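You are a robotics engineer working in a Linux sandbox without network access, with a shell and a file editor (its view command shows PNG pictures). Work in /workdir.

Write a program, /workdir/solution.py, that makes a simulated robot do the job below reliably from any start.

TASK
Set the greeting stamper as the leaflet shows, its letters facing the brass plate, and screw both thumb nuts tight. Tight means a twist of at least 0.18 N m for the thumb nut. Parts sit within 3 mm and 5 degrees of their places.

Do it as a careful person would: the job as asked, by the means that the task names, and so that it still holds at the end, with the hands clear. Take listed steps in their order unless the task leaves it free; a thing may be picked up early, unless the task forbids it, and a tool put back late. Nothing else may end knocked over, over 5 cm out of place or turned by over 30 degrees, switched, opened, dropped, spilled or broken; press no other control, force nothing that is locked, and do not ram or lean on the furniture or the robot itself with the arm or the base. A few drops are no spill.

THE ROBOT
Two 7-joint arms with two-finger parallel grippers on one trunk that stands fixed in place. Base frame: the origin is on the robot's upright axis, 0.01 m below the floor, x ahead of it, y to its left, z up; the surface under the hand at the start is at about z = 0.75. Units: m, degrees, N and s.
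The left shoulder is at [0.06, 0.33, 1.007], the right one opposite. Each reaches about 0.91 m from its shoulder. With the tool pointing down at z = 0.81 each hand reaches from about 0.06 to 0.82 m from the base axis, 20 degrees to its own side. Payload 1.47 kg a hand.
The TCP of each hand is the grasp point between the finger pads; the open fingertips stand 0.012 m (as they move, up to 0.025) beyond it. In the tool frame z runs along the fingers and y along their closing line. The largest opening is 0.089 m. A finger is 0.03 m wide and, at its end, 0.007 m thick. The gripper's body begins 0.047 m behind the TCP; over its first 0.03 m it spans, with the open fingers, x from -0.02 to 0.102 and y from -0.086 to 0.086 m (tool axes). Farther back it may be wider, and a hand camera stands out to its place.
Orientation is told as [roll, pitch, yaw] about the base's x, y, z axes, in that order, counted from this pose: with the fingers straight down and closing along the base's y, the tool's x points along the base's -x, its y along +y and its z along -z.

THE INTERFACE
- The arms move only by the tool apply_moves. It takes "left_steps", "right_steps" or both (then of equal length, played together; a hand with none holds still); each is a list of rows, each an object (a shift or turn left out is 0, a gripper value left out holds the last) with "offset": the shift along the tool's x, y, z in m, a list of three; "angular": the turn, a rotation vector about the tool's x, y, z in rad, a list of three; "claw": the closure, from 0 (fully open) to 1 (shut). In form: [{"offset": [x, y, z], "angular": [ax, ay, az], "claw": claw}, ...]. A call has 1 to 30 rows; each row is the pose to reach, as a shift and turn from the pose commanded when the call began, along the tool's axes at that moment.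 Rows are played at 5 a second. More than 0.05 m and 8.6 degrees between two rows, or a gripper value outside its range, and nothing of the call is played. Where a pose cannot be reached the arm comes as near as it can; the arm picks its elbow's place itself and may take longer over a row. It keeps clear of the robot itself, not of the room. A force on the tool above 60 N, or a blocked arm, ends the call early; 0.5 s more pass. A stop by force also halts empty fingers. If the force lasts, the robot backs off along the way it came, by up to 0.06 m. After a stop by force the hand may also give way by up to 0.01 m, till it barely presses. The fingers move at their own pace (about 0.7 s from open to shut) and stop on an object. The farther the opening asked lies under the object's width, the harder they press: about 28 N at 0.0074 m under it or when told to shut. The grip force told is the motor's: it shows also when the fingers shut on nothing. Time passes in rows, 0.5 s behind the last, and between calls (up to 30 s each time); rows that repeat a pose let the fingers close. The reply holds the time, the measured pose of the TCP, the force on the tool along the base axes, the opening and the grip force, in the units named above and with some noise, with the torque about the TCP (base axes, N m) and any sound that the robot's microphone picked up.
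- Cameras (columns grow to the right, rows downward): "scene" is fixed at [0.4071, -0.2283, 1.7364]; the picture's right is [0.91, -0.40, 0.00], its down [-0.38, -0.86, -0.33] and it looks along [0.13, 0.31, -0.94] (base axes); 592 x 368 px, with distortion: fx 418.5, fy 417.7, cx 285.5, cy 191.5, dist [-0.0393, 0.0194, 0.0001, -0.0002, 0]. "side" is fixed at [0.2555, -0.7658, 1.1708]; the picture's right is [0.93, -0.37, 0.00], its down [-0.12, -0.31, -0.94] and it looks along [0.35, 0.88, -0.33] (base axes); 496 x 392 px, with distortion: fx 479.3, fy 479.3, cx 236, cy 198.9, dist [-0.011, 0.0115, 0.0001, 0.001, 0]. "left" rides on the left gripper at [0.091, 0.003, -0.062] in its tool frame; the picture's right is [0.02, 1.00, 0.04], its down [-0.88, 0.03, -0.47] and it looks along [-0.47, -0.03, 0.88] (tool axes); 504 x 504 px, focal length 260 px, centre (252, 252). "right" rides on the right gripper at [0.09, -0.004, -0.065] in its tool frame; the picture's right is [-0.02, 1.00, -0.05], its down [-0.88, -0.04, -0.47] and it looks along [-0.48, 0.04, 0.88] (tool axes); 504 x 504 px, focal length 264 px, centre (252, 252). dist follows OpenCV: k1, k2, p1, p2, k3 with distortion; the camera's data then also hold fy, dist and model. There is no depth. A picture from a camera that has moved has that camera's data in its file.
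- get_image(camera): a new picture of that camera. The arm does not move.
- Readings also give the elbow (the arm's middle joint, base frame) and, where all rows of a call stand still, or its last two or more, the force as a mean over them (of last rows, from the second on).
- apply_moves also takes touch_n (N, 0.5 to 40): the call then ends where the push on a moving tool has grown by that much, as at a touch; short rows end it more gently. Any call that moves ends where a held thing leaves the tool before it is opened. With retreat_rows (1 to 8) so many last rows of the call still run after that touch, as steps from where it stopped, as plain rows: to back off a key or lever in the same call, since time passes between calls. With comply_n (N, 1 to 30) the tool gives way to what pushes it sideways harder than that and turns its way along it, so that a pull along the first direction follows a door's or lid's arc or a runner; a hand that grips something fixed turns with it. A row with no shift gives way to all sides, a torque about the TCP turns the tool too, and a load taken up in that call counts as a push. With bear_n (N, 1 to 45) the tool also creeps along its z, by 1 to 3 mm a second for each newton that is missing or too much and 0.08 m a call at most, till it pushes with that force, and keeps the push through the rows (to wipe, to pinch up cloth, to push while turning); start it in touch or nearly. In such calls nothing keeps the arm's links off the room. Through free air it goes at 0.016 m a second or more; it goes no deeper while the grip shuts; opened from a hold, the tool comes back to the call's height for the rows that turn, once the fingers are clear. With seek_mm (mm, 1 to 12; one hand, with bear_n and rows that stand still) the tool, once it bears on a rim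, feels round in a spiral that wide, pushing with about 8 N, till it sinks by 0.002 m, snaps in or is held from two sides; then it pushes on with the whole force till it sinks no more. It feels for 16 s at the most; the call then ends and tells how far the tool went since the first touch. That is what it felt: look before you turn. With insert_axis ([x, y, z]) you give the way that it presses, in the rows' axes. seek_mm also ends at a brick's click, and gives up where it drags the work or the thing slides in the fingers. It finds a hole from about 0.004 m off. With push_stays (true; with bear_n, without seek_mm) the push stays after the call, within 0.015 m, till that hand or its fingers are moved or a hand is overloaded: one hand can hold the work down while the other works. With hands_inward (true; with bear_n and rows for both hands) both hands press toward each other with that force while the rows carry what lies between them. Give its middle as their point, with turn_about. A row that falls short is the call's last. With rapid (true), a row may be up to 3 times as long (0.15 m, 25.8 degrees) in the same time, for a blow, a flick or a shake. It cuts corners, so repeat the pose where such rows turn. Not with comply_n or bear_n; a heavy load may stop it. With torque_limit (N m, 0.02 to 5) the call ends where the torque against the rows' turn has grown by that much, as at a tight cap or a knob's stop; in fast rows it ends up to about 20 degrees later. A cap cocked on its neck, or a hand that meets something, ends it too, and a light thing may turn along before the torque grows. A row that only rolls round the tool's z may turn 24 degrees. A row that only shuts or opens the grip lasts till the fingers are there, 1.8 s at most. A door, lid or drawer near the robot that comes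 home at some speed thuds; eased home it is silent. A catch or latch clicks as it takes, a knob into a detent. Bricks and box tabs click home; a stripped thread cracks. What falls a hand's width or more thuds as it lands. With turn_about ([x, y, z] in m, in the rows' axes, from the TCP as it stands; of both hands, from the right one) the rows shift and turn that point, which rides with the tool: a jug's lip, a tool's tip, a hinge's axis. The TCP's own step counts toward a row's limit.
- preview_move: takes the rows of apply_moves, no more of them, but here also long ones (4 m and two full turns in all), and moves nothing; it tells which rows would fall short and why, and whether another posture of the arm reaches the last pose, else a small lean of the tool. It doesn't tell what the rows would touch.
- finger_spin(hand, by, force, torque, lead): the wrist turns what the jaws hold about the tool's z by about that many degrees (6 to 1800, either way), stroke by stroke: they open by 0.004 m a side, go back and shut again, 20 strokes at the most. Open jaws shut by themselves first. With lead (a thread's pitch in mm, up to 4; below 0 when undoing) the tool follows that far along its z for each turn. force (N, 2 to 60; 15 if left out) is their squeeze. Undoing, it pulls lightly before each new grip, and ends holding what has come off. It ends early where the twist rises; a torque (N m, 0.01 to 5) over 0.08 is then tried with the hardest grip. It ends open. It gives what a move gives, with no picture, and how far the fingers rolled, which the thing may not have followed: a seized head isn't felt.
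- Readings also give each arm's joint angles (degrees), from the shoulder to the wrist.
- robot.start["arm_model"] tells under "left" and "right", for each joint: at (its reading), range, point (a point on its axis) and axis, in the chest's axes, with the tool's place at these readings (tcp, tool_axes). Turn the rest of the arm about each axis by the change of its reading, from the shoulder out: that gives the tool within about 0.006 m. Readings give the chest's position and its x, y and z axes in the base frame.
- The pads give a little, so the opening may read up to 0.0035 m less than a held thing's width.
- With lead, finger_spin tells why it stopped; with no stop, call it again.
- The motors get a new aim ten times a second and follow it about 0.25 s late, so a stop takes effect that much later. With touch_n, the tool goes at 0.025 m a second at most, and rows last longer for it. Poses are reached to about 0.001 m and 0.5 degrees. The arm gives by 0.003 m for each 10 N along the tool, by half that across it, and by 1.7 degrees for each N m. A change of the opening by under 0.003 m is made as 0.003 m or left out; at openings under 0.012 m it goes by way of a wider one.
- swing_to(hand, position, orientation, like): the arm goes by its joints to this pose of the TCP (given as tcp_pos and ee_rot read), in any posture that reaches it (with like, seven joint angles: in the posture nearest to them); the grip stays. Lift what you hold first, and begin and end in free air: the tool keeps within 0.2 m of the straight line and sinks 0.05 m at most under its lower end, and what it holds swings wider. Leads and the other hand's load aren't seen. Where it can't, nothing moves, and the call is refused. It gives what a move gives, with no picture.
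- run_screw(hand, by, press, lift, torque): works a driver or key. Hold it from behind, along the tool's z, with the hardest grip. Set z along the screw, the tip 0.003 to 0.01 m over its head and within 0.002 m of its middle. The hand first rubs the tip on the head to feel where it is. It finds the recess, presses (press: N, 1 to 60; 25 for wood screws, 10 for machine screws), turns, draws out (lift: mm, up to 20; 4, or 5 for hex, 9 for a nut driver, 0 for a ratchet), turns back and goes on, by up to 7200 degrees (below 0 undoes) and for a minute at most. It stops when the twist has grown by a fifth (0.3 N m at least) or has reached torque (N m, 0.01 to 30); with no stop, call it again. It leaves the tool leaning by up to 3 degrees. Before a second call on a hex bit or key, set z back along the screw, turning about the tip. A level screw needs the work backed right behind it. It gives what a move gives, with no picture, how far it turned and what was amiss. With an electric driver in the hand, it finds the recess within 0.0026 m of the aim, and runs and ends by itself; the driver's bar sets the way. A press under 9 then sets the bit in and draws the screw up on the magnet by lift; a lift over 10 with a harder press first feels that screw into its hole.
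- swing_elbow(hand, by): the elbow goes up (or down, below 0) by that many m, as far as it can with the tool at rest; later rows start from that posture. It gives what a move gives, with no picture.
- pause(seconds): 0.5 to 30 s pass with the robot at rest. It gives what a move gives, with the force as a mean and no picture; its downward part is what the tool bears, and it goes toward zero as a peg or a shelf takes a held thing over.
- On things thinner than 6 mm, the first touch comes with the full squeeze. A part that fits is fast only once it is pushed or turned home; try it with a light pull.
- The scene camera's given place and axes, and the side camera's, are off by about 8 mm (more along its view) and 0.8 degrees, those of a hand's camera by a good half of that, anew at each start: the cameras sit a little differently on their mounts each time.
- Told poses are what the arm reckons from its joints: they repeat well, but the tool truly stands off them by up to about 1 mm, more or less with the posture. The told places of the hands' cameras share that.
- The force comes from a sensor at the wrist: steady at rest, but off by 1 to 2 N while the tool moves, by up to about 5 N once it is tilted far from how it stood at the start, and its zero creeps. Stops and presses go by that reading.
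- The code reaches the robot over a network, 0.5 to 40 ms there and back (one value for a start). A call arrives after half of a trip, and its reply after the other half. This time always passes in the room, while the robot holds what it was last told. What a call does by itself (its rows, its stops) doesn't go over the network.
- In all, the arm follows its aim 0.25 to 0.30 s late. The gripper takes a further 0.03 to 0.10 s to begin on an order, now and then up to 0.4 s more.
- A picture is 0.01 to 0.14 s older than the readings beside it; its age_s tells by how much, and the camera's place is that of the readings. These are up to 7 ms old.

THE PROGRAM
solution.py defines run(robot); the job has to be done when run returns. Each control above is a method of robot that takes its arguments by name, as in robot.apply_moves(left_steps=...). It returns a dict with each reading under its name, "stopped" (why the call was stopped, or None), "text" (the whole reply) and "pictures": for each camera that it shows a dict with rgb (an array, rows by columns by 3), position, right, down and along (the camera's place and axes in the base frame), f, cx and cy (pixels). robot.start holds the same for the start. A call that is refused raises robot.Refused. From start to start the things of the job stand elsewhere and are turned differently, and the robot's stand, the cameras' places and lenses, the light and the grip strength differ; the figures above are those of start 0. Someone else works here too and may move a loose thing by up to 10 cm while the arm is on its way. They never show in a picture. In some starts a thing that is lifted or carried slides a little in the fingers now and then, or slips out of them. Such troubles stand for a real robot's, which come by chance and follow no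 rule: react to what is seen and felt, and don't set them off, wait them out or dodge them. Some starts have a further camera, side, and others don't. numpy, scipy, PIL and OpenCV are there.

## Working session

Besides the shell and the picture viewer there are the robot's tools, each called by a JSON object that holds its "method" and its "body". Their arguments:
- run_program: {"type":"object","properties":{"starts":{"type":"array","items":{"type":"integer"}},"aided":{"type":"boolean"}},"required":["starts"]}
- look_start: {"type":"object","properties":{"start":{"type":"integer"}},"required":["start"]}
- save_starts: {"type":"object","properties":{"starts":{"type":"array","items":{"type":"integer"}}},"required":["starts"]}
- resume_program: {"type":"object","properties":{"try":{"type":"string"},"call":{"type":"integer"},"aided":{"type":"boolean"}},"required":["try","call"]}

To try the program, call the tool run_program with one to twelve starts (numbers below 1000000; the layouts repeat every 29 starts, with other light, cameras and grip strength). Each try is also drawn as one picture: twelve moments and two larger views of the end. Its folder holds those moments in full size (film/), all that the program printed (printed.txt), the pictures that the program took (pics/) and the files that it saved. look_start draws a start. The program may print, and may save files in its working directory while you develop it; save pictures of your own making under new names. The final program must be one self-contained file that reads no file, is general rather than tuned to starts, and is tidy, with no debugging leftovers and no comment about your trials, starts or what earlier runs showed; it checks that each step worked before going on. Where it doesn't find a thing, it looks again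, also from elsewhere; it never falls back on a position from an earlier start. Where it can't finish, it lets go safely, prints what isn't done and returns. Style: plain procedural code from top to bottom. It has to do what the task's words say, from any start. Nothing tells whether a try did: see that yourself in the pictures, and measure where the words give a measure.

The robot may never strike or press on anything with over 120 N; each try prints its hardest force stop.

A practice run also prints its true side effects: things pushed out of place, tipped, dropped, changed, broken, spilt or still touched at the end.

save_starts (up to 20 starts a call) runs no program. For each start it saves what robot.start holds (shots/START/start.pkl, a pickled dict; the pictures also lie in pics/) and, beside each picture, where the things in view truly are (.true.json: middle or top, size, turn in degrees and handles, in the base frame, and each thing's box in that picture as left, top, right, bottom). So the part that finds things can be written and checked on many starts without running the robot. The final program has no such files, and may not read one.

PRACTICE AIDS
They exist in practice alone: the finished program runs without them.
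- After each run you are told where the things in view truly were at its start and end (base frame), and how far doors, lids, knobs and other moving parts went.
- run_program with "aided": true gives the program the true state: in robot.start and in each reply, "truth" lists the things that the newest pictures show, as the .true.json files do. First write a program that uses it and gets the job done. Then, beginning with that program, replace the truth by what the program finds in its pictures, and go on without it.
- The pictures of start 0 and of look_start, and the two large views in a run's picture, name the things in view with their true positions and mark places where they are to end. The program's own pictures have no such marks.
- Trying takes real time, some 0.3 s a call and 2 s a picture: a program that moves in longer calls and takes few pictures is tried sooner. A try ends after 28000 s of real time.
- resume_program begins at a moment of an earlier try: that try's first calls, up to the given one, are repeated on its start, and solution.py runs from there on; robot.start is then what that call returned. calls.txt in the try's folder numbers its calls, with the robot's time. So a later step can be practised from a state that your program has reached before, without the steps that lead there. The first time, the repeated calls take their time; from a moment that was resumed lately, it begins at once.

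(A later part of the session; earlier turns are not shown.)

{"method": "run_program", "body": {"starts": [2,4,5,6,8,9], "aided": true}}

```text
start 2: the program ran to its end; ended at 1294 s after 715 calls; force stops 0; side effects: none; picture: runs/052_start2/film.png
truly, at the start (base frame, m): stamper frame middle [0.674, 0.053, 0.776], turned 84.0 degrees; red type block middle [0.619, 0.148, 0.766], turned 133.0 degrees; orange type block middle [0.496, -0.372, 0.766], turned 53.0 degrees; green type block middle [0.555, -0.145, 0.766], turned -158.0 degrees; purple type block middle [0.56, -0.068, 0.766], turned -129.0 degrees; blue type block middle [0.545, 0.119, 0.766], turned -152.0 degrees; stamper cover middle [0.771, 0.083, 0.78], turned 98.0 degrees; thumb nut middle [0.627, -0.14, 0.757], turned 12.0 degrees; thumb nut middle [0.72, -0.316, 0.757], turned -153.0 degrees; stamper parts board middle [0.659, -0.072, 0.747], turned -95.0 degrees
truly, at the end (base frame, m): stamper frame middle [0.6, -0.001, 0.776], turned 90.0 degrees; red type block middle [0.6, -0.052, 0.768], turned 90.0 degrees; orange type block middle [0.6, -0.027, 0.768], turned 90.0 degrees; green type block middle [0.6, -0.001, 0.768], turned 90.0 degrees; purple type block middle [0.6, 0.024, 0.768], turned 90.0 degrees; blue type block middle [0.6, 0.049, 0.768], turned 90.0 degrees; stamper cover middle [0.6, -0.001, 0.813], turned 90.0 degrees; thumb nut middle [0.6, 0.081, 0.801], turned -134.0 degrees; thumb nut middle [0.6, -0.083, 0.801], turned -11.0 degrees; painted t-shirt middle [0.666, 0.5, 0.776], its own corners (two of the hem, then the upper outer ends) [[0.746, 0.498, 0.746], [0.673, 0.496, 0.746], [0.626, 0.603, 0.745], [0.714, 0.419,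 0.745]], the middle of its top edge [0.585, 0.53, 0.749], 20% lying open
7) frame -> (<600.4 0.1 750.7 ^-0.0,0.0 y90.0> 0.89)  
1106   creep left <600.4 96.0 782.0 v-45.0,-0.0 y90.0> -> 0.69  <600.9 95.7 782.3 v-45.1,0.0 y90.3>[0.4, -1.4, -0.7]
1107  pick left frame -> True  (frame <45.8 0.6 90.2 v-0.0,-45.0 y0.0>) w48.4
1113   fit_part (view88) second nut -> (<601.3 -83.2 795.9 ^0.0,-0.0 y90.0> 0.75)  
1118   creep right <601.3 -83.2 825.9 v0.0,-0.0 y-145.3> -> 0.60  <601.6 -83.6 825.6 v-0.1,-0.1 y-145.3>[0.0, -0.4, 0.5]
1120  pick right second nut -> True  (second nut <0.2 0.2 29.6 v-0.0,0.0 y124.6>) w27.1
~12 ~12 ~18 ~17 ~18 ~21 ~28 1142  spin_nut right second nut 3.99 -> 0.28  
1160 screw_down second nut 3.99 -> 0.28  
1170   fit_part (view89) frame -> (<600.9 -2.1 750.9 ^0.0,-0.0 y89.6> 0.75)  
1176   creep right <600.3 -97.9 782.3 v45.0,-0.3 y-90.4> -> 0.74  <600.7 -97.4 782.0 v45.1,-0.2 y-90.4>[0.1, -0.5, 0.5]
1177  pick right frame -> True  (frame <45.2 0.1 89.7 v0.0,-45.0 y180.0>) w48.4
1186   fit_part (view90) first nut -> (<600.2 82.2 795.8 ^0.0,0.0 y89.6> 0.91)  
1191   creep left <600.2 82.2 825.8 v0.0,0.0 y-64.8> -> 0.68  <600.4 82.8 825.8 v0.0,0.2 y-65.0>[0.1, -1.6, -1.1]
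1193  pick left first nut -> True  (first nut <-0.3 -0.2 30.2 v-0.0,0.0 y-154.5>) w27.1
~10 ~20 ~29 1202  spin_nut left first nut 3.75 -> 0.31  
1220 screw_down first nut 3.75 -> 0.31  
1230   fit_part (view91) frame -> (<600.1 -0.7 750.7 ^-0.0,0.0 y90.0> 0.87)  
1236   creep left <600.1 95.2 782.1 v-45.0,0.0 y90.0> -> 0.19  <600.2 95.0 782.0 v-45.1,0.0 y90.1>[0.3, -1.4, -0.8]
1237  pick left frame -> True  (frame <45.5 0.0 90.1 v-0.0,-45.0 y0.0>) w48.4
1243   fit_part (view92) second nut -> (<601.6 -83.1 795.3 ^0.0,-0.0 y90.0> 0.77)  
1248   creep right <601.6 -83.1 825.3 v0.0,-0.0 y-145.4> -> 0.37  <601.4 -83.1 825.6 v0.0,0.1 y-145.4>[0.1, -1.1, 0.6]
1250  pick right second nut -> True  (second nut <0.2 0.1 30.3 v-0.0,0.0 y124.6>) w27.1
~30 1256  spin_nut right second nut 3.34 -> 0.30  
1273 screw_down second nut 3.34 -> 0.30  
1278  fit_part (view93) frame -> (<600.2 -1.0 750.2 ^-0.0,0.0 y90.0> 0.85)  
1278  fit_part (view93) first nut -> (<600.4 81.0 794.4 ^0.1,0.0 y90.0> 0.77)  
1278 is_seated first nut <81.9 0.0 44.9 ^-0.0,0.0 y0.0> -> True  
1290  fit_part (view94) frame -> (<600.9 -1.9 750.8 ^0.0,-0.0 y90.2> 0.81)  
1290  fit_part (view94) second nut -> (<601.3 -83.8 795.3 ^0.0,0.2 y90.2> 0.69)  
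1290 is_seated second nut <-81.9 0.0 44.5 ^-0.0,0.0 y0.0> -> True  
The stamper is set. The nuts bore 0.31 and 0.30 N m.
CHECKPOINT end 1294.3

start 4: the program ran to its end; ended at 1620 s after 915 calls; force stops 0; side effects: none; picture: runs/052_start4/film.png
truly, at the start (base frame, m): stamper frame middle [0.694, 0.175, 0.78], turned 96.0 degrees; red type block middle [0.467, -0.063, 0.764], turned -149.0 degrees; purple type block middle [0.738, 0.357, 0.77], turned -89.0 degrees; green type block middle [0.603, 0.292, 0.77], turned -33.0 degrees; orange type block middle [0.569, -0.227, 0.77], turned 42.0 degrees; blue type block middle [0.532, 0.15, 0.764], turned -129.0 degrees; stamper cover middle [0.813, 0.272, 0.783], turned 79.0 degrees; thumb nut middle [0.739, -0.013, 0.761], turned 74.0 degrees; thumb nut middle [0.696, -0.23, 0.761], turned -123.0 degrees
truly, at the end (base frame, m): stamper frame middle [0.616, 0.0, 0.78], turned 91.0 degrees; red type block middle [0.617, -0.048, 0.772], turned 91.0 degrees; purple type block middle [0.617, -0.024, 0.772], turned 91.0 degrees; green type block middle [0.617, 0.0, 0.772], turned 91.0 degrees; orange type block middle [0.616, 0.024, 0.772], turned 91.0 degrees; blue type block middle [0.616, 0.048, 0.772], turned 91.0 degrees; stamper cover middle [0.616, 0.0, 0.815], turned 91.0 degrees; thumb nut middle [0.615, 0.077, 0.803], turned 117.0 degrees; thumb nut middle [0.618, -0.078, 0.803], turned -31.0 degrees
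 v0.0,-0.0 y-145.6> -> 0.79  <617.4 -77.7 826.5 v-0.0,0.2 y-145.6>[-0.7, 1.1, 0.1]
1272  pick right second nut -> True  (second nut <0.2 0.1 29.8 v-0.0,0.0 y123.6>) w25.5
~4 ~5 ~5 ~7 ~9 ~12 ~17 ~7 ~20 ~8 ~26 ~19 ~17 ~17 ~8 ~21 ~10 ~14 ~18 ~7 ~18 ~13 ~11 ~14 ~2 ~14 ~20 ~7 ~16 ~25 ~11 ~20 ~14 ~4 ~22 ~5 ~12 ~20 ~12 ~16 ~15 ~15 ~20 ~14 ~12 ~25 ~9 ~14 ~17 ~13 1368  spin_nut right second nut 3.74 -> 0.25  
1385 screw_down second nut 3.74 -> 0.25  
1395   fit_part (view90) frame -> (<616.5 0.1 755.0 ^-0.0,0.0 y90.5> 0.82)  
1400   creep right <617.3 -91.7 786.5 v45.0,0.4 y-89.5> -> 0.63  <616.9 -91.2 786.6 v45.2,0.6 y-89.3>[0.5, 1.4, 2.8]
1402  pick right frame -> True  (frame <42.0 0.5 87.2 v0.0,-45.0 y180.0>) w45.5
1410   fit_part (view91) first nut -> (<615.4 77.0 796.8 ^0.0,0.0 y90.5> 0.83)  
1416   creep left <615.4 77.0 826.6 v0.0,0.0 y-64.4> -> 0.39  <615.4 77.4 826.5 v0.0,-0.1 y-64.3>[-0.2, 0.9, -0.1]
1417  pick left first nut -> True  (first nut <-0.1 -0.1 29.8 v-0.0,0.0 y-154.9>) w25.5
~22 ~7 ~17 ~26 ~11 ~18 ~16 ~11 ~24 ~12 ~17 ~26 ~7 ~14 ~22 ~13 ~17 ~16 ~14 ~18 ~8 ~19 ~16 ~2 1466  spin_nut left first nut 3.00 -> 0.25  
1485 screw_down first nut 3.00 -> 0.25  
1494   fit_part (view92) frame -> (<616.5 -0.0 754.9 ^-0.0,0.0 y91.0> 0.87)  
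1500   creep left <615.0 91.7 786.5 v-45.0,-0.8 y91.0> -> 0.77  <614.8 91.3 787.1 v-44.9,-0.5 y90.8>[-0.3, 0.7, 0.1]
1502  pick left frame -> True  (frame <42.0 -0.4 87.3 v-0.0,-45.0 y0.0>) w45.5
1507   fit_part (view93) second nut -> (<618.0 -78.1 796.7 ^0.0,-0.0 y91.0> 0.76)  
1512   creep right <618.0 -78.1 826.6 v0.0,-0.0 y-145.6> -> 0.44  <618.4 -78.0 826.5 v-0.0,0.0 y-145.6>[-0.4, 1.1, 0.0]
1514  pick right second nut -> True  (second nut <-0.4 -0.0 29.9 v-0.0,0.0 y123.4>) w25.5
~9 ~22 ~7 ~19 ~14 ~18 ~17 ~11 ~16 ~9 ~13 ~16 ~20 ~10 ~26 ~10 ~18 ~13 ~8 ~17 ~7 ~12 ~18 ~17 ~15 ~20 ~15 ~20 ~9 ~14 ~15 ~3 ~12 ~18 ~14 1584  spin_nut right second nut 3.00 -> 0.24  
1599 screw_down second nut 3.00 -> 0.24  
1605  fit_part (view94) frame -> (<616.5 -0.1 754.9 ^-0.0,-0.0 y90.9> 0.86)  
1605  fit_part (view94) first nut -> (<615.4 77.0 796.8 ^0.3,0.1 y90.9> 0.72)  
1605 is_seated first nut <77.5 0.0 41.8 ^-0.0,0.0 y0.0> -> True  
1616  fit_part (view95) frame -> (<616.7 -0.0 755.1 ^-0.0,-0.0 y91.1> 0.85)  
1616  fit_part (view95) second nut -> (<618.1 -77.8 797.3 ^0.2,-0.0 y91.1> 0.72)  
1616 is_seated second nut <-77.5 0.0 41.8 ^-0.0,0.0 y0.0> -> True  
The stamper is set. The nuts bore 0.25 and 0.25 N m.
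CHECKPOINT end 1620.5

start 5: the program ran to its end; ended at 1360 s after 756 calls; force stops 0; side effects: none; picture: runs/052_start5/film.png
truly, at the start (base frame, m): stamper frame middle [0.646, 0.166, 0.767], turned -83.0 degrees; red type block middle [0.537, 0.034, 0.758], turned -19.0 degrees; orange type block middle [0.545, -0.087, 0.758], turned 79.0 degrees; green type block middle [0.671, 0.343, 0.758], turned -39.0 degrees; purple type block middle [0.403, 0.3, 0.752], turned 68.0 degrees; blue type block middle [0.542, 0.091, 0.758], turned 14.0 degrees; stamper cover middle [0.724, 0.245, 0.77], turned 81.0 degrees; thumb nut middle [0.761, -0.031, 0.749], turned 144.0 degrees; thumb nut middle [0.745, -0.193, 0.749], turned -36.0 degrees; stamper parts board middle [0.677, 0.109, 0.74], turned -86.0 degrees
truly, at the end (base frame, m): stamper frame middle [0.602, -0.001, 0.767], turned -89.0 degrees; red type block middle [0.601, 0.047, 0.759], turned -89.0 degrees; orange type block middle [0.601, 0.023, 0.759], turned -89.0 degrees; green type block middle [0.602, -0.001, 0.759], turned -89.0 degrees; purple type block middle [0.602, -0.024, 0.759], turned -89.0 degrees; blue type block middle [0.603, -0.048, 0.759], turned -89.0 degrees; stamper cover middle [0.602, -0.001, 0.802], turned 91.0 degrees; thumb nut middle [0.6, 0.076, 0.791], turned 2.0 degrees; thumb nut middle [0.603, -0.078, 0.79], turned -105.0 degrees; painted t-shirt middle [0.591, 0.675, 0.769], its own corners (two of the hem, then the upper outer ends) [[0.67, 0.685, 0.738], [0.598, 0.671, 0.738], [0.535, 0.769, 0.738], [0.652, 0.602, 0.738]], the middle of its top edge [0.506, 0.691, 0.742], 20% lying open
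93.3 773.7 v45.0,0.7 y-89.1> -> 0.91  <602.3 -93.0 774.6 v45.0,0.7 y-89.2>[0.8, 1.0, -0.3]
1116  pick right frame -> True  (frame <42.3 -0.0 86.4 v-0.0,-45.0 y0.0>) w45.2
1125   fit_part (view82) first nut -> (<600.1 75.6 785.5 ^0.0,0.0 y-89.1> 0.85)  
1130   creep left <600.1 75.6 815.3 v0.0,0.0 y-65.3> -> 0.53  <600.3 75.2 815.6 v-0.0,-0.1 y-65.2>[0.5, -0.5, -0.5]
1132  pick left first nut -> True  (first nut <0.4 -0.1 30.1 v-0.0,0.0 y23.8>) w25.2
~2 ~2 ~5 ~7 ~4 ~5 ~7 ~9 ~7 ~7 ~7 ~11 ~15 ~3 ~13 ~10 ~14 ~14 ~16 ~14 ~8 ~11 ~11 ~20 ~20 ~14 ~28 1200  spin_nut left first nut 4.64 -> 0.31  
1219 screw_down first nut 4.64 -> 0.31  
1228   fit_part (view83) frame -> (<601.5 -1.5 743.0 ^-0.0,0.0 y-89.2> 0.74)  
1234   creep left <600.2 90.0 774.6 v-45.0,-0.6 y90.8> -> 0.61  <600.2 89.6 774.2 v-44.9,-0.6 y90.8>[1.7, 1.3, -0.4]
1236  pick left frame -> True  (frame <42.5 0.2 86.7 v0.0,-45.0 y180.0>) w45.2
1241   fit_part (view84) second nut -> (<602.6 -78.4 784.7 ^0.0,-0.0 y-89.2> 0.73)  
1246   creep right <602.6 -78.4 814.5 v0.0,-0.0 y-145.1> -> 0.36  <602.4 -78.1 814.5 v-0.0,-0.1 y-144.9>[0.2, 0.7, -0.1]
1247  pick right second nut -> True  (second nut <0.0 0.1 30.1 v-0.0,0.0 y-55.9>) w25.7
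~23 ~28 ~23 ~21 ~31 1259  spin_nut right second nut 3.00 -> 0.28  
1279 screw_down second nut 3.00 -> 0.28  
1288   fit_part (view85) frame -> (<601.6 -1.2 742.9 ^0.0,0.0 y-89.2> 0.72)  
1294   creep right <603.0 -92.7 774.5 v45.0,0.7 y-89.2> -> 0.61  <603.0 -92.6 773.9 v44.9,0.9 y-89.2>[0.6, 0.5, 0.1]
1295  pick right frame -> True  (frame <42.1 -0.2 87.6 v-0.0,-45.0 y0.0>) w45.2
1303   fit_part (view86) first nut -> (<599.7 76.7 784.6 ^0.0,0.0 y-89.2> 0.73)  
1309   creep left <599.7 76.7 814.4 v0.0,0.0 y-65.2> -> 0.73  <599.6 77.4 814.2 v0.2,0.1 y-65.3>[0.6, -0.4, -0.1]
1310  pick left first nut -> True  (first nut <-0.8 -0.0 29.6 v-0.0,0.0 y24.0>) w25.7
~21 ~19 ~28 1319  spin_nut left first nut 3.00 -> 0.29  
1338 screw_down first nut 3.00 -> 0.29  
1347  fit_part (view87) frame -> (<601.6 -0.8 742.5 ^-0.0,0.0 y-88.9> 0.81)  
1347  fit_part (view87) first nut -> (<600.0 76.2 783.4 ^0.1,-0.1 y-88.9> 0.80)  
1347 is_seated first nut <-77.2 0.0 41.7 ^-0.0,0.0 y0.0> -> True  
1356  fit_part (view88) frame -> (<601.8 -1.3 742.3 ^-0.0,0.0 y-88.9> 0.82)  
1356  fit_part (view88) second nut -> (<603.2 -78.0 783.2 ^-0.1,-0.2 y-88.9> 0.81)  
1356 is_seated second nut <77.2 0.0 41.7 ^-0.0,0.0 y0.0> -> True  
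The stamper is set. The nuts bore 0.31 and 0.31 N m.
CHECKPOINT end 1359.9

start 6: the program ran to its end; ended at 294 s after 164 calls; force stops 0; side effects: none; picture: runs/052_start6/film.png
truly, at the start (base frame, m): stamper frame middle [0.583, 0.095, 0.768], turned 76.0 degrees; red type block middle [0.374, -0.105, 0.752], turned -59.0 degrees; orange type block middle [0.528, -0.039, 0.758], turned -6.0 degrees; green type block middle [0.484, 0.046, 0.758], turned -75.0 degrees; purple type block middle [0.624, 0.256, 0.758], turned 109.0 degrees; blue type block middle [0.483, -0.098, 0.758], turned -83.0 degrees; stamper cover middle [0.681, 0.032, 0.771], turned -69.0 degrees; thumb nut middle [0.667, -0.115, 0.749], turned -46.0 degrees; thumb nut middle [0.569, -0.316, 0.749], turned -128.0 degrees; stamper parts board middle [0.622, 0.008, 0.739], turned -92.0 degrees
truly, at the end (base frame, m): stamper frame middle [0.583, 0.095, 0.768], turned 76.0 degrees; red type block middle [0.374, -0.105, 0.752], turned -59.0 degrees; orange type block middle [0.528, -0.039, 0.758], turned -6.0 degrees; green type block middle [0.484, 0.046, 0.758], turned -75.0 degrees; purple type block middle [0.624, 0.256, 0.758], turned 109.0 degrees; blue type block middle [0.483, -0.098, 0.758], turned -83.0 degrees; stamper cover middle [0.681, 0.032, 0.771], turned -69.0 degrees; thumb nut middle [0.667, -0.115, 0.749], turned -46.0 degrees; thumb nut middle [0.569, -0.316, 0.749], turned -128.0 degrees; painted t-shirt middle [0.599, 0.58, 0.768], its own corners (two of the hem, then the upper outer ends) [[0.678, 0.582, 0.738], [0.605, 0.576, 0.738], [0.553, 0.68, 0.737], [0.651, 0.501, 0.737]], the middle of its top edge [0.516, 0.605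, 0.741], 20% lying open
  50 study_table  -> True [18s] 
  82 calibrate_on_frame right -> None  1.0292
 106 calibrate_on_frame left -> <585.0 96.5 736.1 ^-0.0,-0.0 y76.2>  1.0553
 118  fit_part (view17 view18) frame -> (<585.7 95.8 737.4 ^-0.0,0.0 y76.1> 0.59)  
 118  plate_score  -> 0.07  
 118  plate_score  -> 0.05  
 118 find_plate  -> False  
 164 study_table  -> False [15s] 
 221 study_table  -> True [18s] 
 253 calibrate_on_frame right -> None  1.0296
 277 calibrate_on_frame left -> <585.0 96.3 737.2 ^-0.0,-0.0 y76.2>  1.0499
 289  fit_part (view45 view46) frame -> (<584.9 95.7 738.5 ^-0.0,-0.0 y76.1> 0.54)  
 289  plate_score  -> 0.10  
 289  plate_score  -> 0.03  
 289 find_plate  -> False  
Not done: the frame and its brass plate were not found. In place: nothing.
CHECKPOINT end 294.1

start 8: the program ran to its end; ended at 1575 s after 886 calls; force stops 0; side effects: none; picture: runs/052_start8/film.png
truly, at the start (base frame, m): stamper frame middle [0.621, 0.031, 0.774], turned 76.0 degrees; red type block middle [0.424, -0.209, 0.758], turned 123.0 degrees; orange type block middle [0.565, 0.21, 0.764], turned -153.0 degrees; green type block middle [0.543, -0.314, 0.764], turned -129.0 degrees; purple type block middle [0.564, 0.13, 0.764], turned -138.0 degrees; blue type block middle [0.65, 0.243, 0.764], turned 128.0 degrees; stamper cover middle [0.774, 0.139, 0.777], turned 77.0 degrees; thumb nut middle [0.673, -0.163, 0.754], turned -73.0 degrees; thumb nut middle [0.627, -0.365, 0.754], turned 101.0 degrees; stamper parts board middle [0.665, -0.018, 0.745], turned -95.0 degrees; painted t-shirt middle [0.666, 0.554, 0.774], its own corners (two of the hem, then the upper outer ends) [[0.746, 0.553, 0.743], [0.673, 0.55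, 0.743], [0.625, 0.657, 0.743], [0.715, 0.474, 0.743]], the middle of its top edge [0.585, 0.583, 0.747], 20% lying open
truly, at the end (base frame, m): stamper frame middle [0.6, 0.0, 0.774], turned 90.0 degrees; red type block middle [0.599, -0.051, 0.765], turned 90.0 degrees; orange type block middle [0.599, -0.025, 0.765], turned 90.0 degrees; green type block middle [0.599, 0.0, 0.765], turned 90.0 degrees; purple type block middle [0.6, 0.025, 0.765], turned 90.0 degrees; blue type block middle [0.6, 0.051, 0.765], turned 90.0 degrees; stamper cover middle [0.599, 0.0, 0.811], turned 90.0 degrees; thumb nut middle [0.6, 0.082, 0.798], turned -12.0 degrees; thumb nut middle [0.6, -0.082, 0.799], turned -111.0 degrees; painted t-shirt middle [0.666, 0.554, 0.774], its own corners (two of the hem, then the upper outer ends) [[0.746, 0.553, 0.743], [0.673, 0.55, 0.743], [0.625, 0.657, 0.743], [0.715, 0.474, 0.743]], the middle of its top edge [0.585, 0.583, 0.747], 20% lying open
0.81)  
1356   creep left <600.5 96.8 776.4 v-45.0,-0.1 y90.2> -> 0.39  <600.8 96.9 776.6 v-44.9,-0.1 y89.9>[-0.7, -0.2, 0.8]
1358  pick left frame -> True  (frame <45.9 -0.4 91.0 v-0.0,-45.0 y0.0>) w48.4
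1364   fit_part (view124) second nut -> (<598.5 -82.7 791.5 ^0.0,-0.0 y90.2> 0.89)  
1369   creep right <598.5 -82.7 821.6 v0.0,-0.0 y-145.5> -> 0.53  <598.3 -83.1 821.9 v0.2,0.1 y-145.3>[-0.4, 0.0, 0.6]
1371  pick right second nut -> True  (second nut <0.5 -0.1 30.2 v-0.0,0.0 y124.4>) w27.2
~5 ~3 ~8 ~6 ~11 ~9 ~10 ~12 ~12 ~12 ~13 ~11 ~13 ~13 ~13 ~15 ~18 ~42 1423  spin_nut right second nut 4.61 -> 0.42  
1440 screw_down second nut 4.61 -> 0.42  
1450   fit_part (view125) frame -> (<599.8 1.2 745.0 ^0.0,-0.0 y89.9> 0.83)  
1456   creep right <599.6 -95.6 776.3 v45.0,-0.1 y-90.1> -> 0.41  <599.4 -95.3 776.3 v45.1,-0.1 y-90.0>[-0.7, 0.4, 0.7]
1457  pick right frame -> True  (frame <45.9 -0.1 90.7 v0.0,-45.0 y180.0>) w48.4
1466   fit_part (view126) first nut -> (<601.3 81.5 789.9 ^-0.0,0.0 y89.9> 0.80)  
1472   creep left <601.3 81.5 819.9 v-0.0,0.0 y-64.5> -> 0.27  <601.2 81.7 819.9 v0.0,0.2 y-64.5>[-0.9, -0.1, 0.7]
1473  pick left first nut -> True  (first nut <-0.3 0.1 30.0 v-0.0,0.0 y-154.4>) w27.2
~34 1480  spin_nut left first nut 3.00 -> 0.35  
1498 screw_down first nut 3.00 -> 0.35  
1508   fit_part (view127) frame -> (<601.1 1.3 745.1 ^0.0,-0.0 y90.2> 0.70)  
1514   creep left <600.7 98.1 776.3 v-45.0,-0.2 y90.2> -> 0.18  <600.8 98.1 776.5 v-45.0,-0.5 y90.1>[-0.8, -0.1, 0.8]
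1515  pick left frame -> True  (frame <46.3 0.2 90.6 v-0.0,-45.0 y0.0>) w48.4
1521   fit_part (view128) second nut -> (<598.8 -82.9 790.0 ^0.0,-0.0 y90.2> 0.89)  
1527   creep right <598.8 -82.9 820.1 v0.0,-0.0 y-145.4> -> 0.74  <598.4 -83.2 819.5 v-0.1,0.2 y-145.1>[-0.6, 0.2, 0.5]
1528  pick right second nut -> True  (second nut <0.5 0.0 29.6 v-0.0,0.0 y124.4>) w26.8
~27 ~46 1536  spin_nut right second nut 3.15 -> 0.44  
1554 screw_down second nut 3.15 -> 0.44  
1560  fit_part (view129) frame -> (<599.3 0.1 746.8 ^0.0,-0.0 y90.0> 0.84)  
1560  fit_part (view129) first nut -> (<599.4 83.3 790.7 ^0.1,0.2 y90.0> 0.87)  
1560 is_seated first nut <83.0 0.0 44.8 ^-0.0,0.0 y0.0> -> True  
1571  fit_part (view130) frame -> (<598.7 0.4 746.0 ^0.0,-0.0 y90.0> 0.83)  
1571  fit_part (view130) second nut -> (<598.7 -82.1 790.2 ^-0.1,0.1 y90.0> 0.76)  
1571 is_seated second nut <-83.0 0.0 44.8 ^-0.0,0.0 y0.0> -> True  
The stamper is set. The nuts bore 0.35 and 0.44 N m.
CHECKPOINT end 1575.3

start 9: the program ran to its end; ended at 1775 s after 999 calls; force stops 0; side effects: none; picture: runs/052_start9/film.png
truly, at the start (base frame, m): stamper frame middle [0.642, 0.117, 0.759], turned -61.0 degrees; red type block middle [0.553, 0.377, 0.75], turned 44.0 degrees; orange type block middle [0.675, 0.396, 0.75], turned -148.0 degrees; green type block middle [0.549, 0.09, 0.75], turned -51.0 degrees; purple type block middle [0.621, -0.032, 0.75], turned 149.0 degrees; blue type block middle [0.573, -0.005, 0.75], turned 47.0 degrees; stamper cover middle [0.728, 0.22, 0.762], turned 93.0 degrees; thumb nut middle [0.815, 0.16, 0.742], turned -44.0 degrees; thumb nut middle [0.689, -0.189, 0.742], turned 112.0 degrees; stamper parts board middle [0.683,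 0.126, 0.733], turned -81.0 degrees
truly, at the end (base frame, m): stamper frame middle [0.63, 0.001, 0.759], turned -89.0 degrees; red type block middle [0.629, 0.046, 0.751], turned -89.0 degrees; orange type block middle [0.629, 0.023, 0.751], turned -89.0 degrees; green type block middle [0.63, 0.001, 0.751], turned -89.0 degrees; purple type block middle [0.63, -0.022, 0.751], turned -89.0 degrees; blue type block middle [0.63, -0.044, 0.751], turned -90.0 degrees; stamper cover middle [0.63, 0.001, 0.792], turned 91.0 degrees; thumb nut middle [0.629, 0.074, 0.781], turned 91.0 degrees; thumb nut middle [0.63, -0.072, 0.781], turned 86.0 degrees; painted t-shirt middle [0.532, 0.689, 0.762], its own corners (two of the hem, then the upper outer ends) [[0.609, 0.707, 0.732], [0.54, 0.687, 0.732], [0.467, 0.778, 0.731], [0.599, 0.623, 0.731]], the middle of its top edge [0.446, 0.697, 0.735], 20% lying open
cond nut -> True  (second nut <-0.1 -0.1 29.8 v-0.0,0.0 y25.3>) w24.0
~2 ~4 ~3 ~3 ~6 ~8 ~3 ~5 ~7 ~5 ~4 ~4 ~5 ~4 ~6 ~5 ~11 ~6 ~7 ~8 ~7 ~13 ~13 ~8 ~8 ~14 ~9 ~9 ~9 ~11 ~11 ~12 ~17 ~10 ~13 ~9 ~10 ~19 ~5 ~13 ~19 ~6 ~15 ~17 ~4 ~11 ~9 ~11 ~19 ~5 ~13 ~20 ~4 ~16 ~14 ~9 ~11 ~8 ~10 ~19 ~4 ~14 ~17 ~8 ~14 ~13 ~9 ~17 ~10 ~8 ~19 ~3 1495  spin_nut left second nut 4.34 -> 0.22  
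1514 screw_down second nut 4.34 -> 0.22  
1524   fit_part (view99) frame -> (<631.3 1.5 737.1 ^-0.0,0.0 y-89.3> 0.88)  
1530   creep left <630.3 88.9 768.9 v-45.0,-0.5 y90.7> -> 0.24  <630.2 89.0 768.7 v-45.2,-0.6 y90.8>[0.1, 1.0, -0.3]
1531  pick left frame -> True  (frame <39.2 0.2 84.7 v0.0,-45.0 y180.0>) w42.8
1536   fit_part (view100) first nut -> (<630.6 -71.5 776.3 ^0.0,-0.0 y-89.3> 0.87)  
1542   creep right <630.6 -71.5 806.0 v0.0,-0.0 y-145.7> -> 0.85  <631.2 -71.3 805.4 v0.2,0.2 y-145.5>[0.5, 0.1, -0.7]
1543  pick right first nut -> True  (first nut <-0.7 -0.1 30.3 v-0.0,0.0 y-56.3>) w24.0
~12 ~4 ~8 ~18 ~2 ~12 ~16 ~0 ~12 ~12 ~4 ~12 ~5 ~6 ~17 ~3 ~11 ~19 ~0 ~12 ~15 ~6 ~14 ~6 ~6 ~17 ~-7 ~11 ~19 ~-2 ~14 ~13 ~9 ~15 ~8 ~6 ~17 ~4 ~12 ~18 ~1 ~14 ~8 ~7 ~14 ~8 ~8 ~18 ~4 1638  spin_nut right first nut 3.00 -> 0.25  
1655 screw_down first nut 3.00 -> 0.25  
1665   fit_part (view101) frame -> (<630.4 0.1 737.0 ^0.0,0.0 y-89.8> 0.81)  
1670   creep right <630.7 -87.4 768.8 v45.0,0.1 y-89.8> -> 0.57  <630.3 -87.0 768.7 v45.1,0.1 y-89.9>[0.3, 0.2, -0.3]
1672  pick right frame -> True  (frame <39.1 -0.3 84.6 v-0.0,-45.0 y0.0>) w42.8
1681   fit_part (view102) second nut -> (<630.0 73.1 776.3 ^0.0,-0.0 y-89.8> 0.88)  
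1686   creep left <630.0 73.1 806.0 v0.0,-0.0 y-64.3> -> 0.42  <630.2 73.5 805.8 v0.2,0.1 y-64.3>[-0.1, 0.9, -0.6]
1688  pick left second nut -> True  (second nut <-0.3 0.0 29.7 v-0.0,0.0 y25.5>) w24.4
~9 ~9 ~21 ~5 ~12 ~20 ~7 ~17 ~14 ~3 ~11 ~7 ~9 ~20 ~6 ~14 ~16 ~9 ~16 ~14 ~12 ~18 ~8 1736  spin_nut left second nut 3.00 -> 0.23  
1755 screw_down second nut 3.00 -> 0.23  
1760  fit_part (view103) frame -> (<630.3 0.1 737.1 ^0.0,0.0 y-89.7> 0.86)  
1760  fit_part (view103) first nut -> (<630.7 -72.2 775.7 ^-0.1,-0.1 y-89.7> 0.85)  
1760 is_seated first nut <72.8 0.0 39.3 ^-0.0,0.0 y0.0> -> True  
1771  fit_part (view104) frame -> (<631.0 0.2 737.7 ^-0.0,0.0 y-89.3> 0.82)  
1771  fit_part (view104) second nut -> (<630.1 73.3 776.3 ^0.0,-0.0 y-89.3> 0.85)  
1771 is_seated second nut <-72.8 0.0 39.3 ^-0.0,0.0 y0.0> -> True  
The stamper is set. The nuts bore 0.25 and 0.23 N m.
CHECKPOINT end 1774.7
```

```bash
cd /workdir && ls && wc -l src/*.py
```

```text
a.txt
b.txt
build.sh
c1.py
c2.py
c3.py
c4.py
c5.py
c6.py
c7.py
cal1.pkl
cal2.pkl
callno.py
cn.py
dev.py
ed.py
ins.py
lg.sh
lib0.py
mkres.py
mont.py
nuts.sh
off.py
pics
runs
shots
slips.py
solution.py
src
src_bak1
src_bak2
src_bak3
src_bak4
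src_bak5
start0
t1.py
t10.py
t11.py
t12.py
t13.py
t14.py
t15.py
t16.py
t17.py
t18.py
t19.py
t2.py
t20.py
t21.py
t22.py
t23.py
t23b.py
t3.py
t4.py
t5.py
t6.py
t7.py
t8.py
t9.py
tr.py
v
    54 src/dev.py
   279 src/p1.py
   158 src/p2.py
   203 src/p3.py
   576 src/p4.py
   318 src/p5.py
    82 src/p5b.py
   250 src/p6.py
    10 src/x1.py
    45 src/x10.py
    52 src/x11.py
    40 src/x12.py
    41 src/x13.py
    44 src/x14.py
    20 src/x15.py
    18 src/x2.py
    24 src/x3.py
    24 src/x4.py
    45 src/x5.py
    25 src/x7.py
    30 src/x8.py
    34 src/x9.py
  2372 total
```

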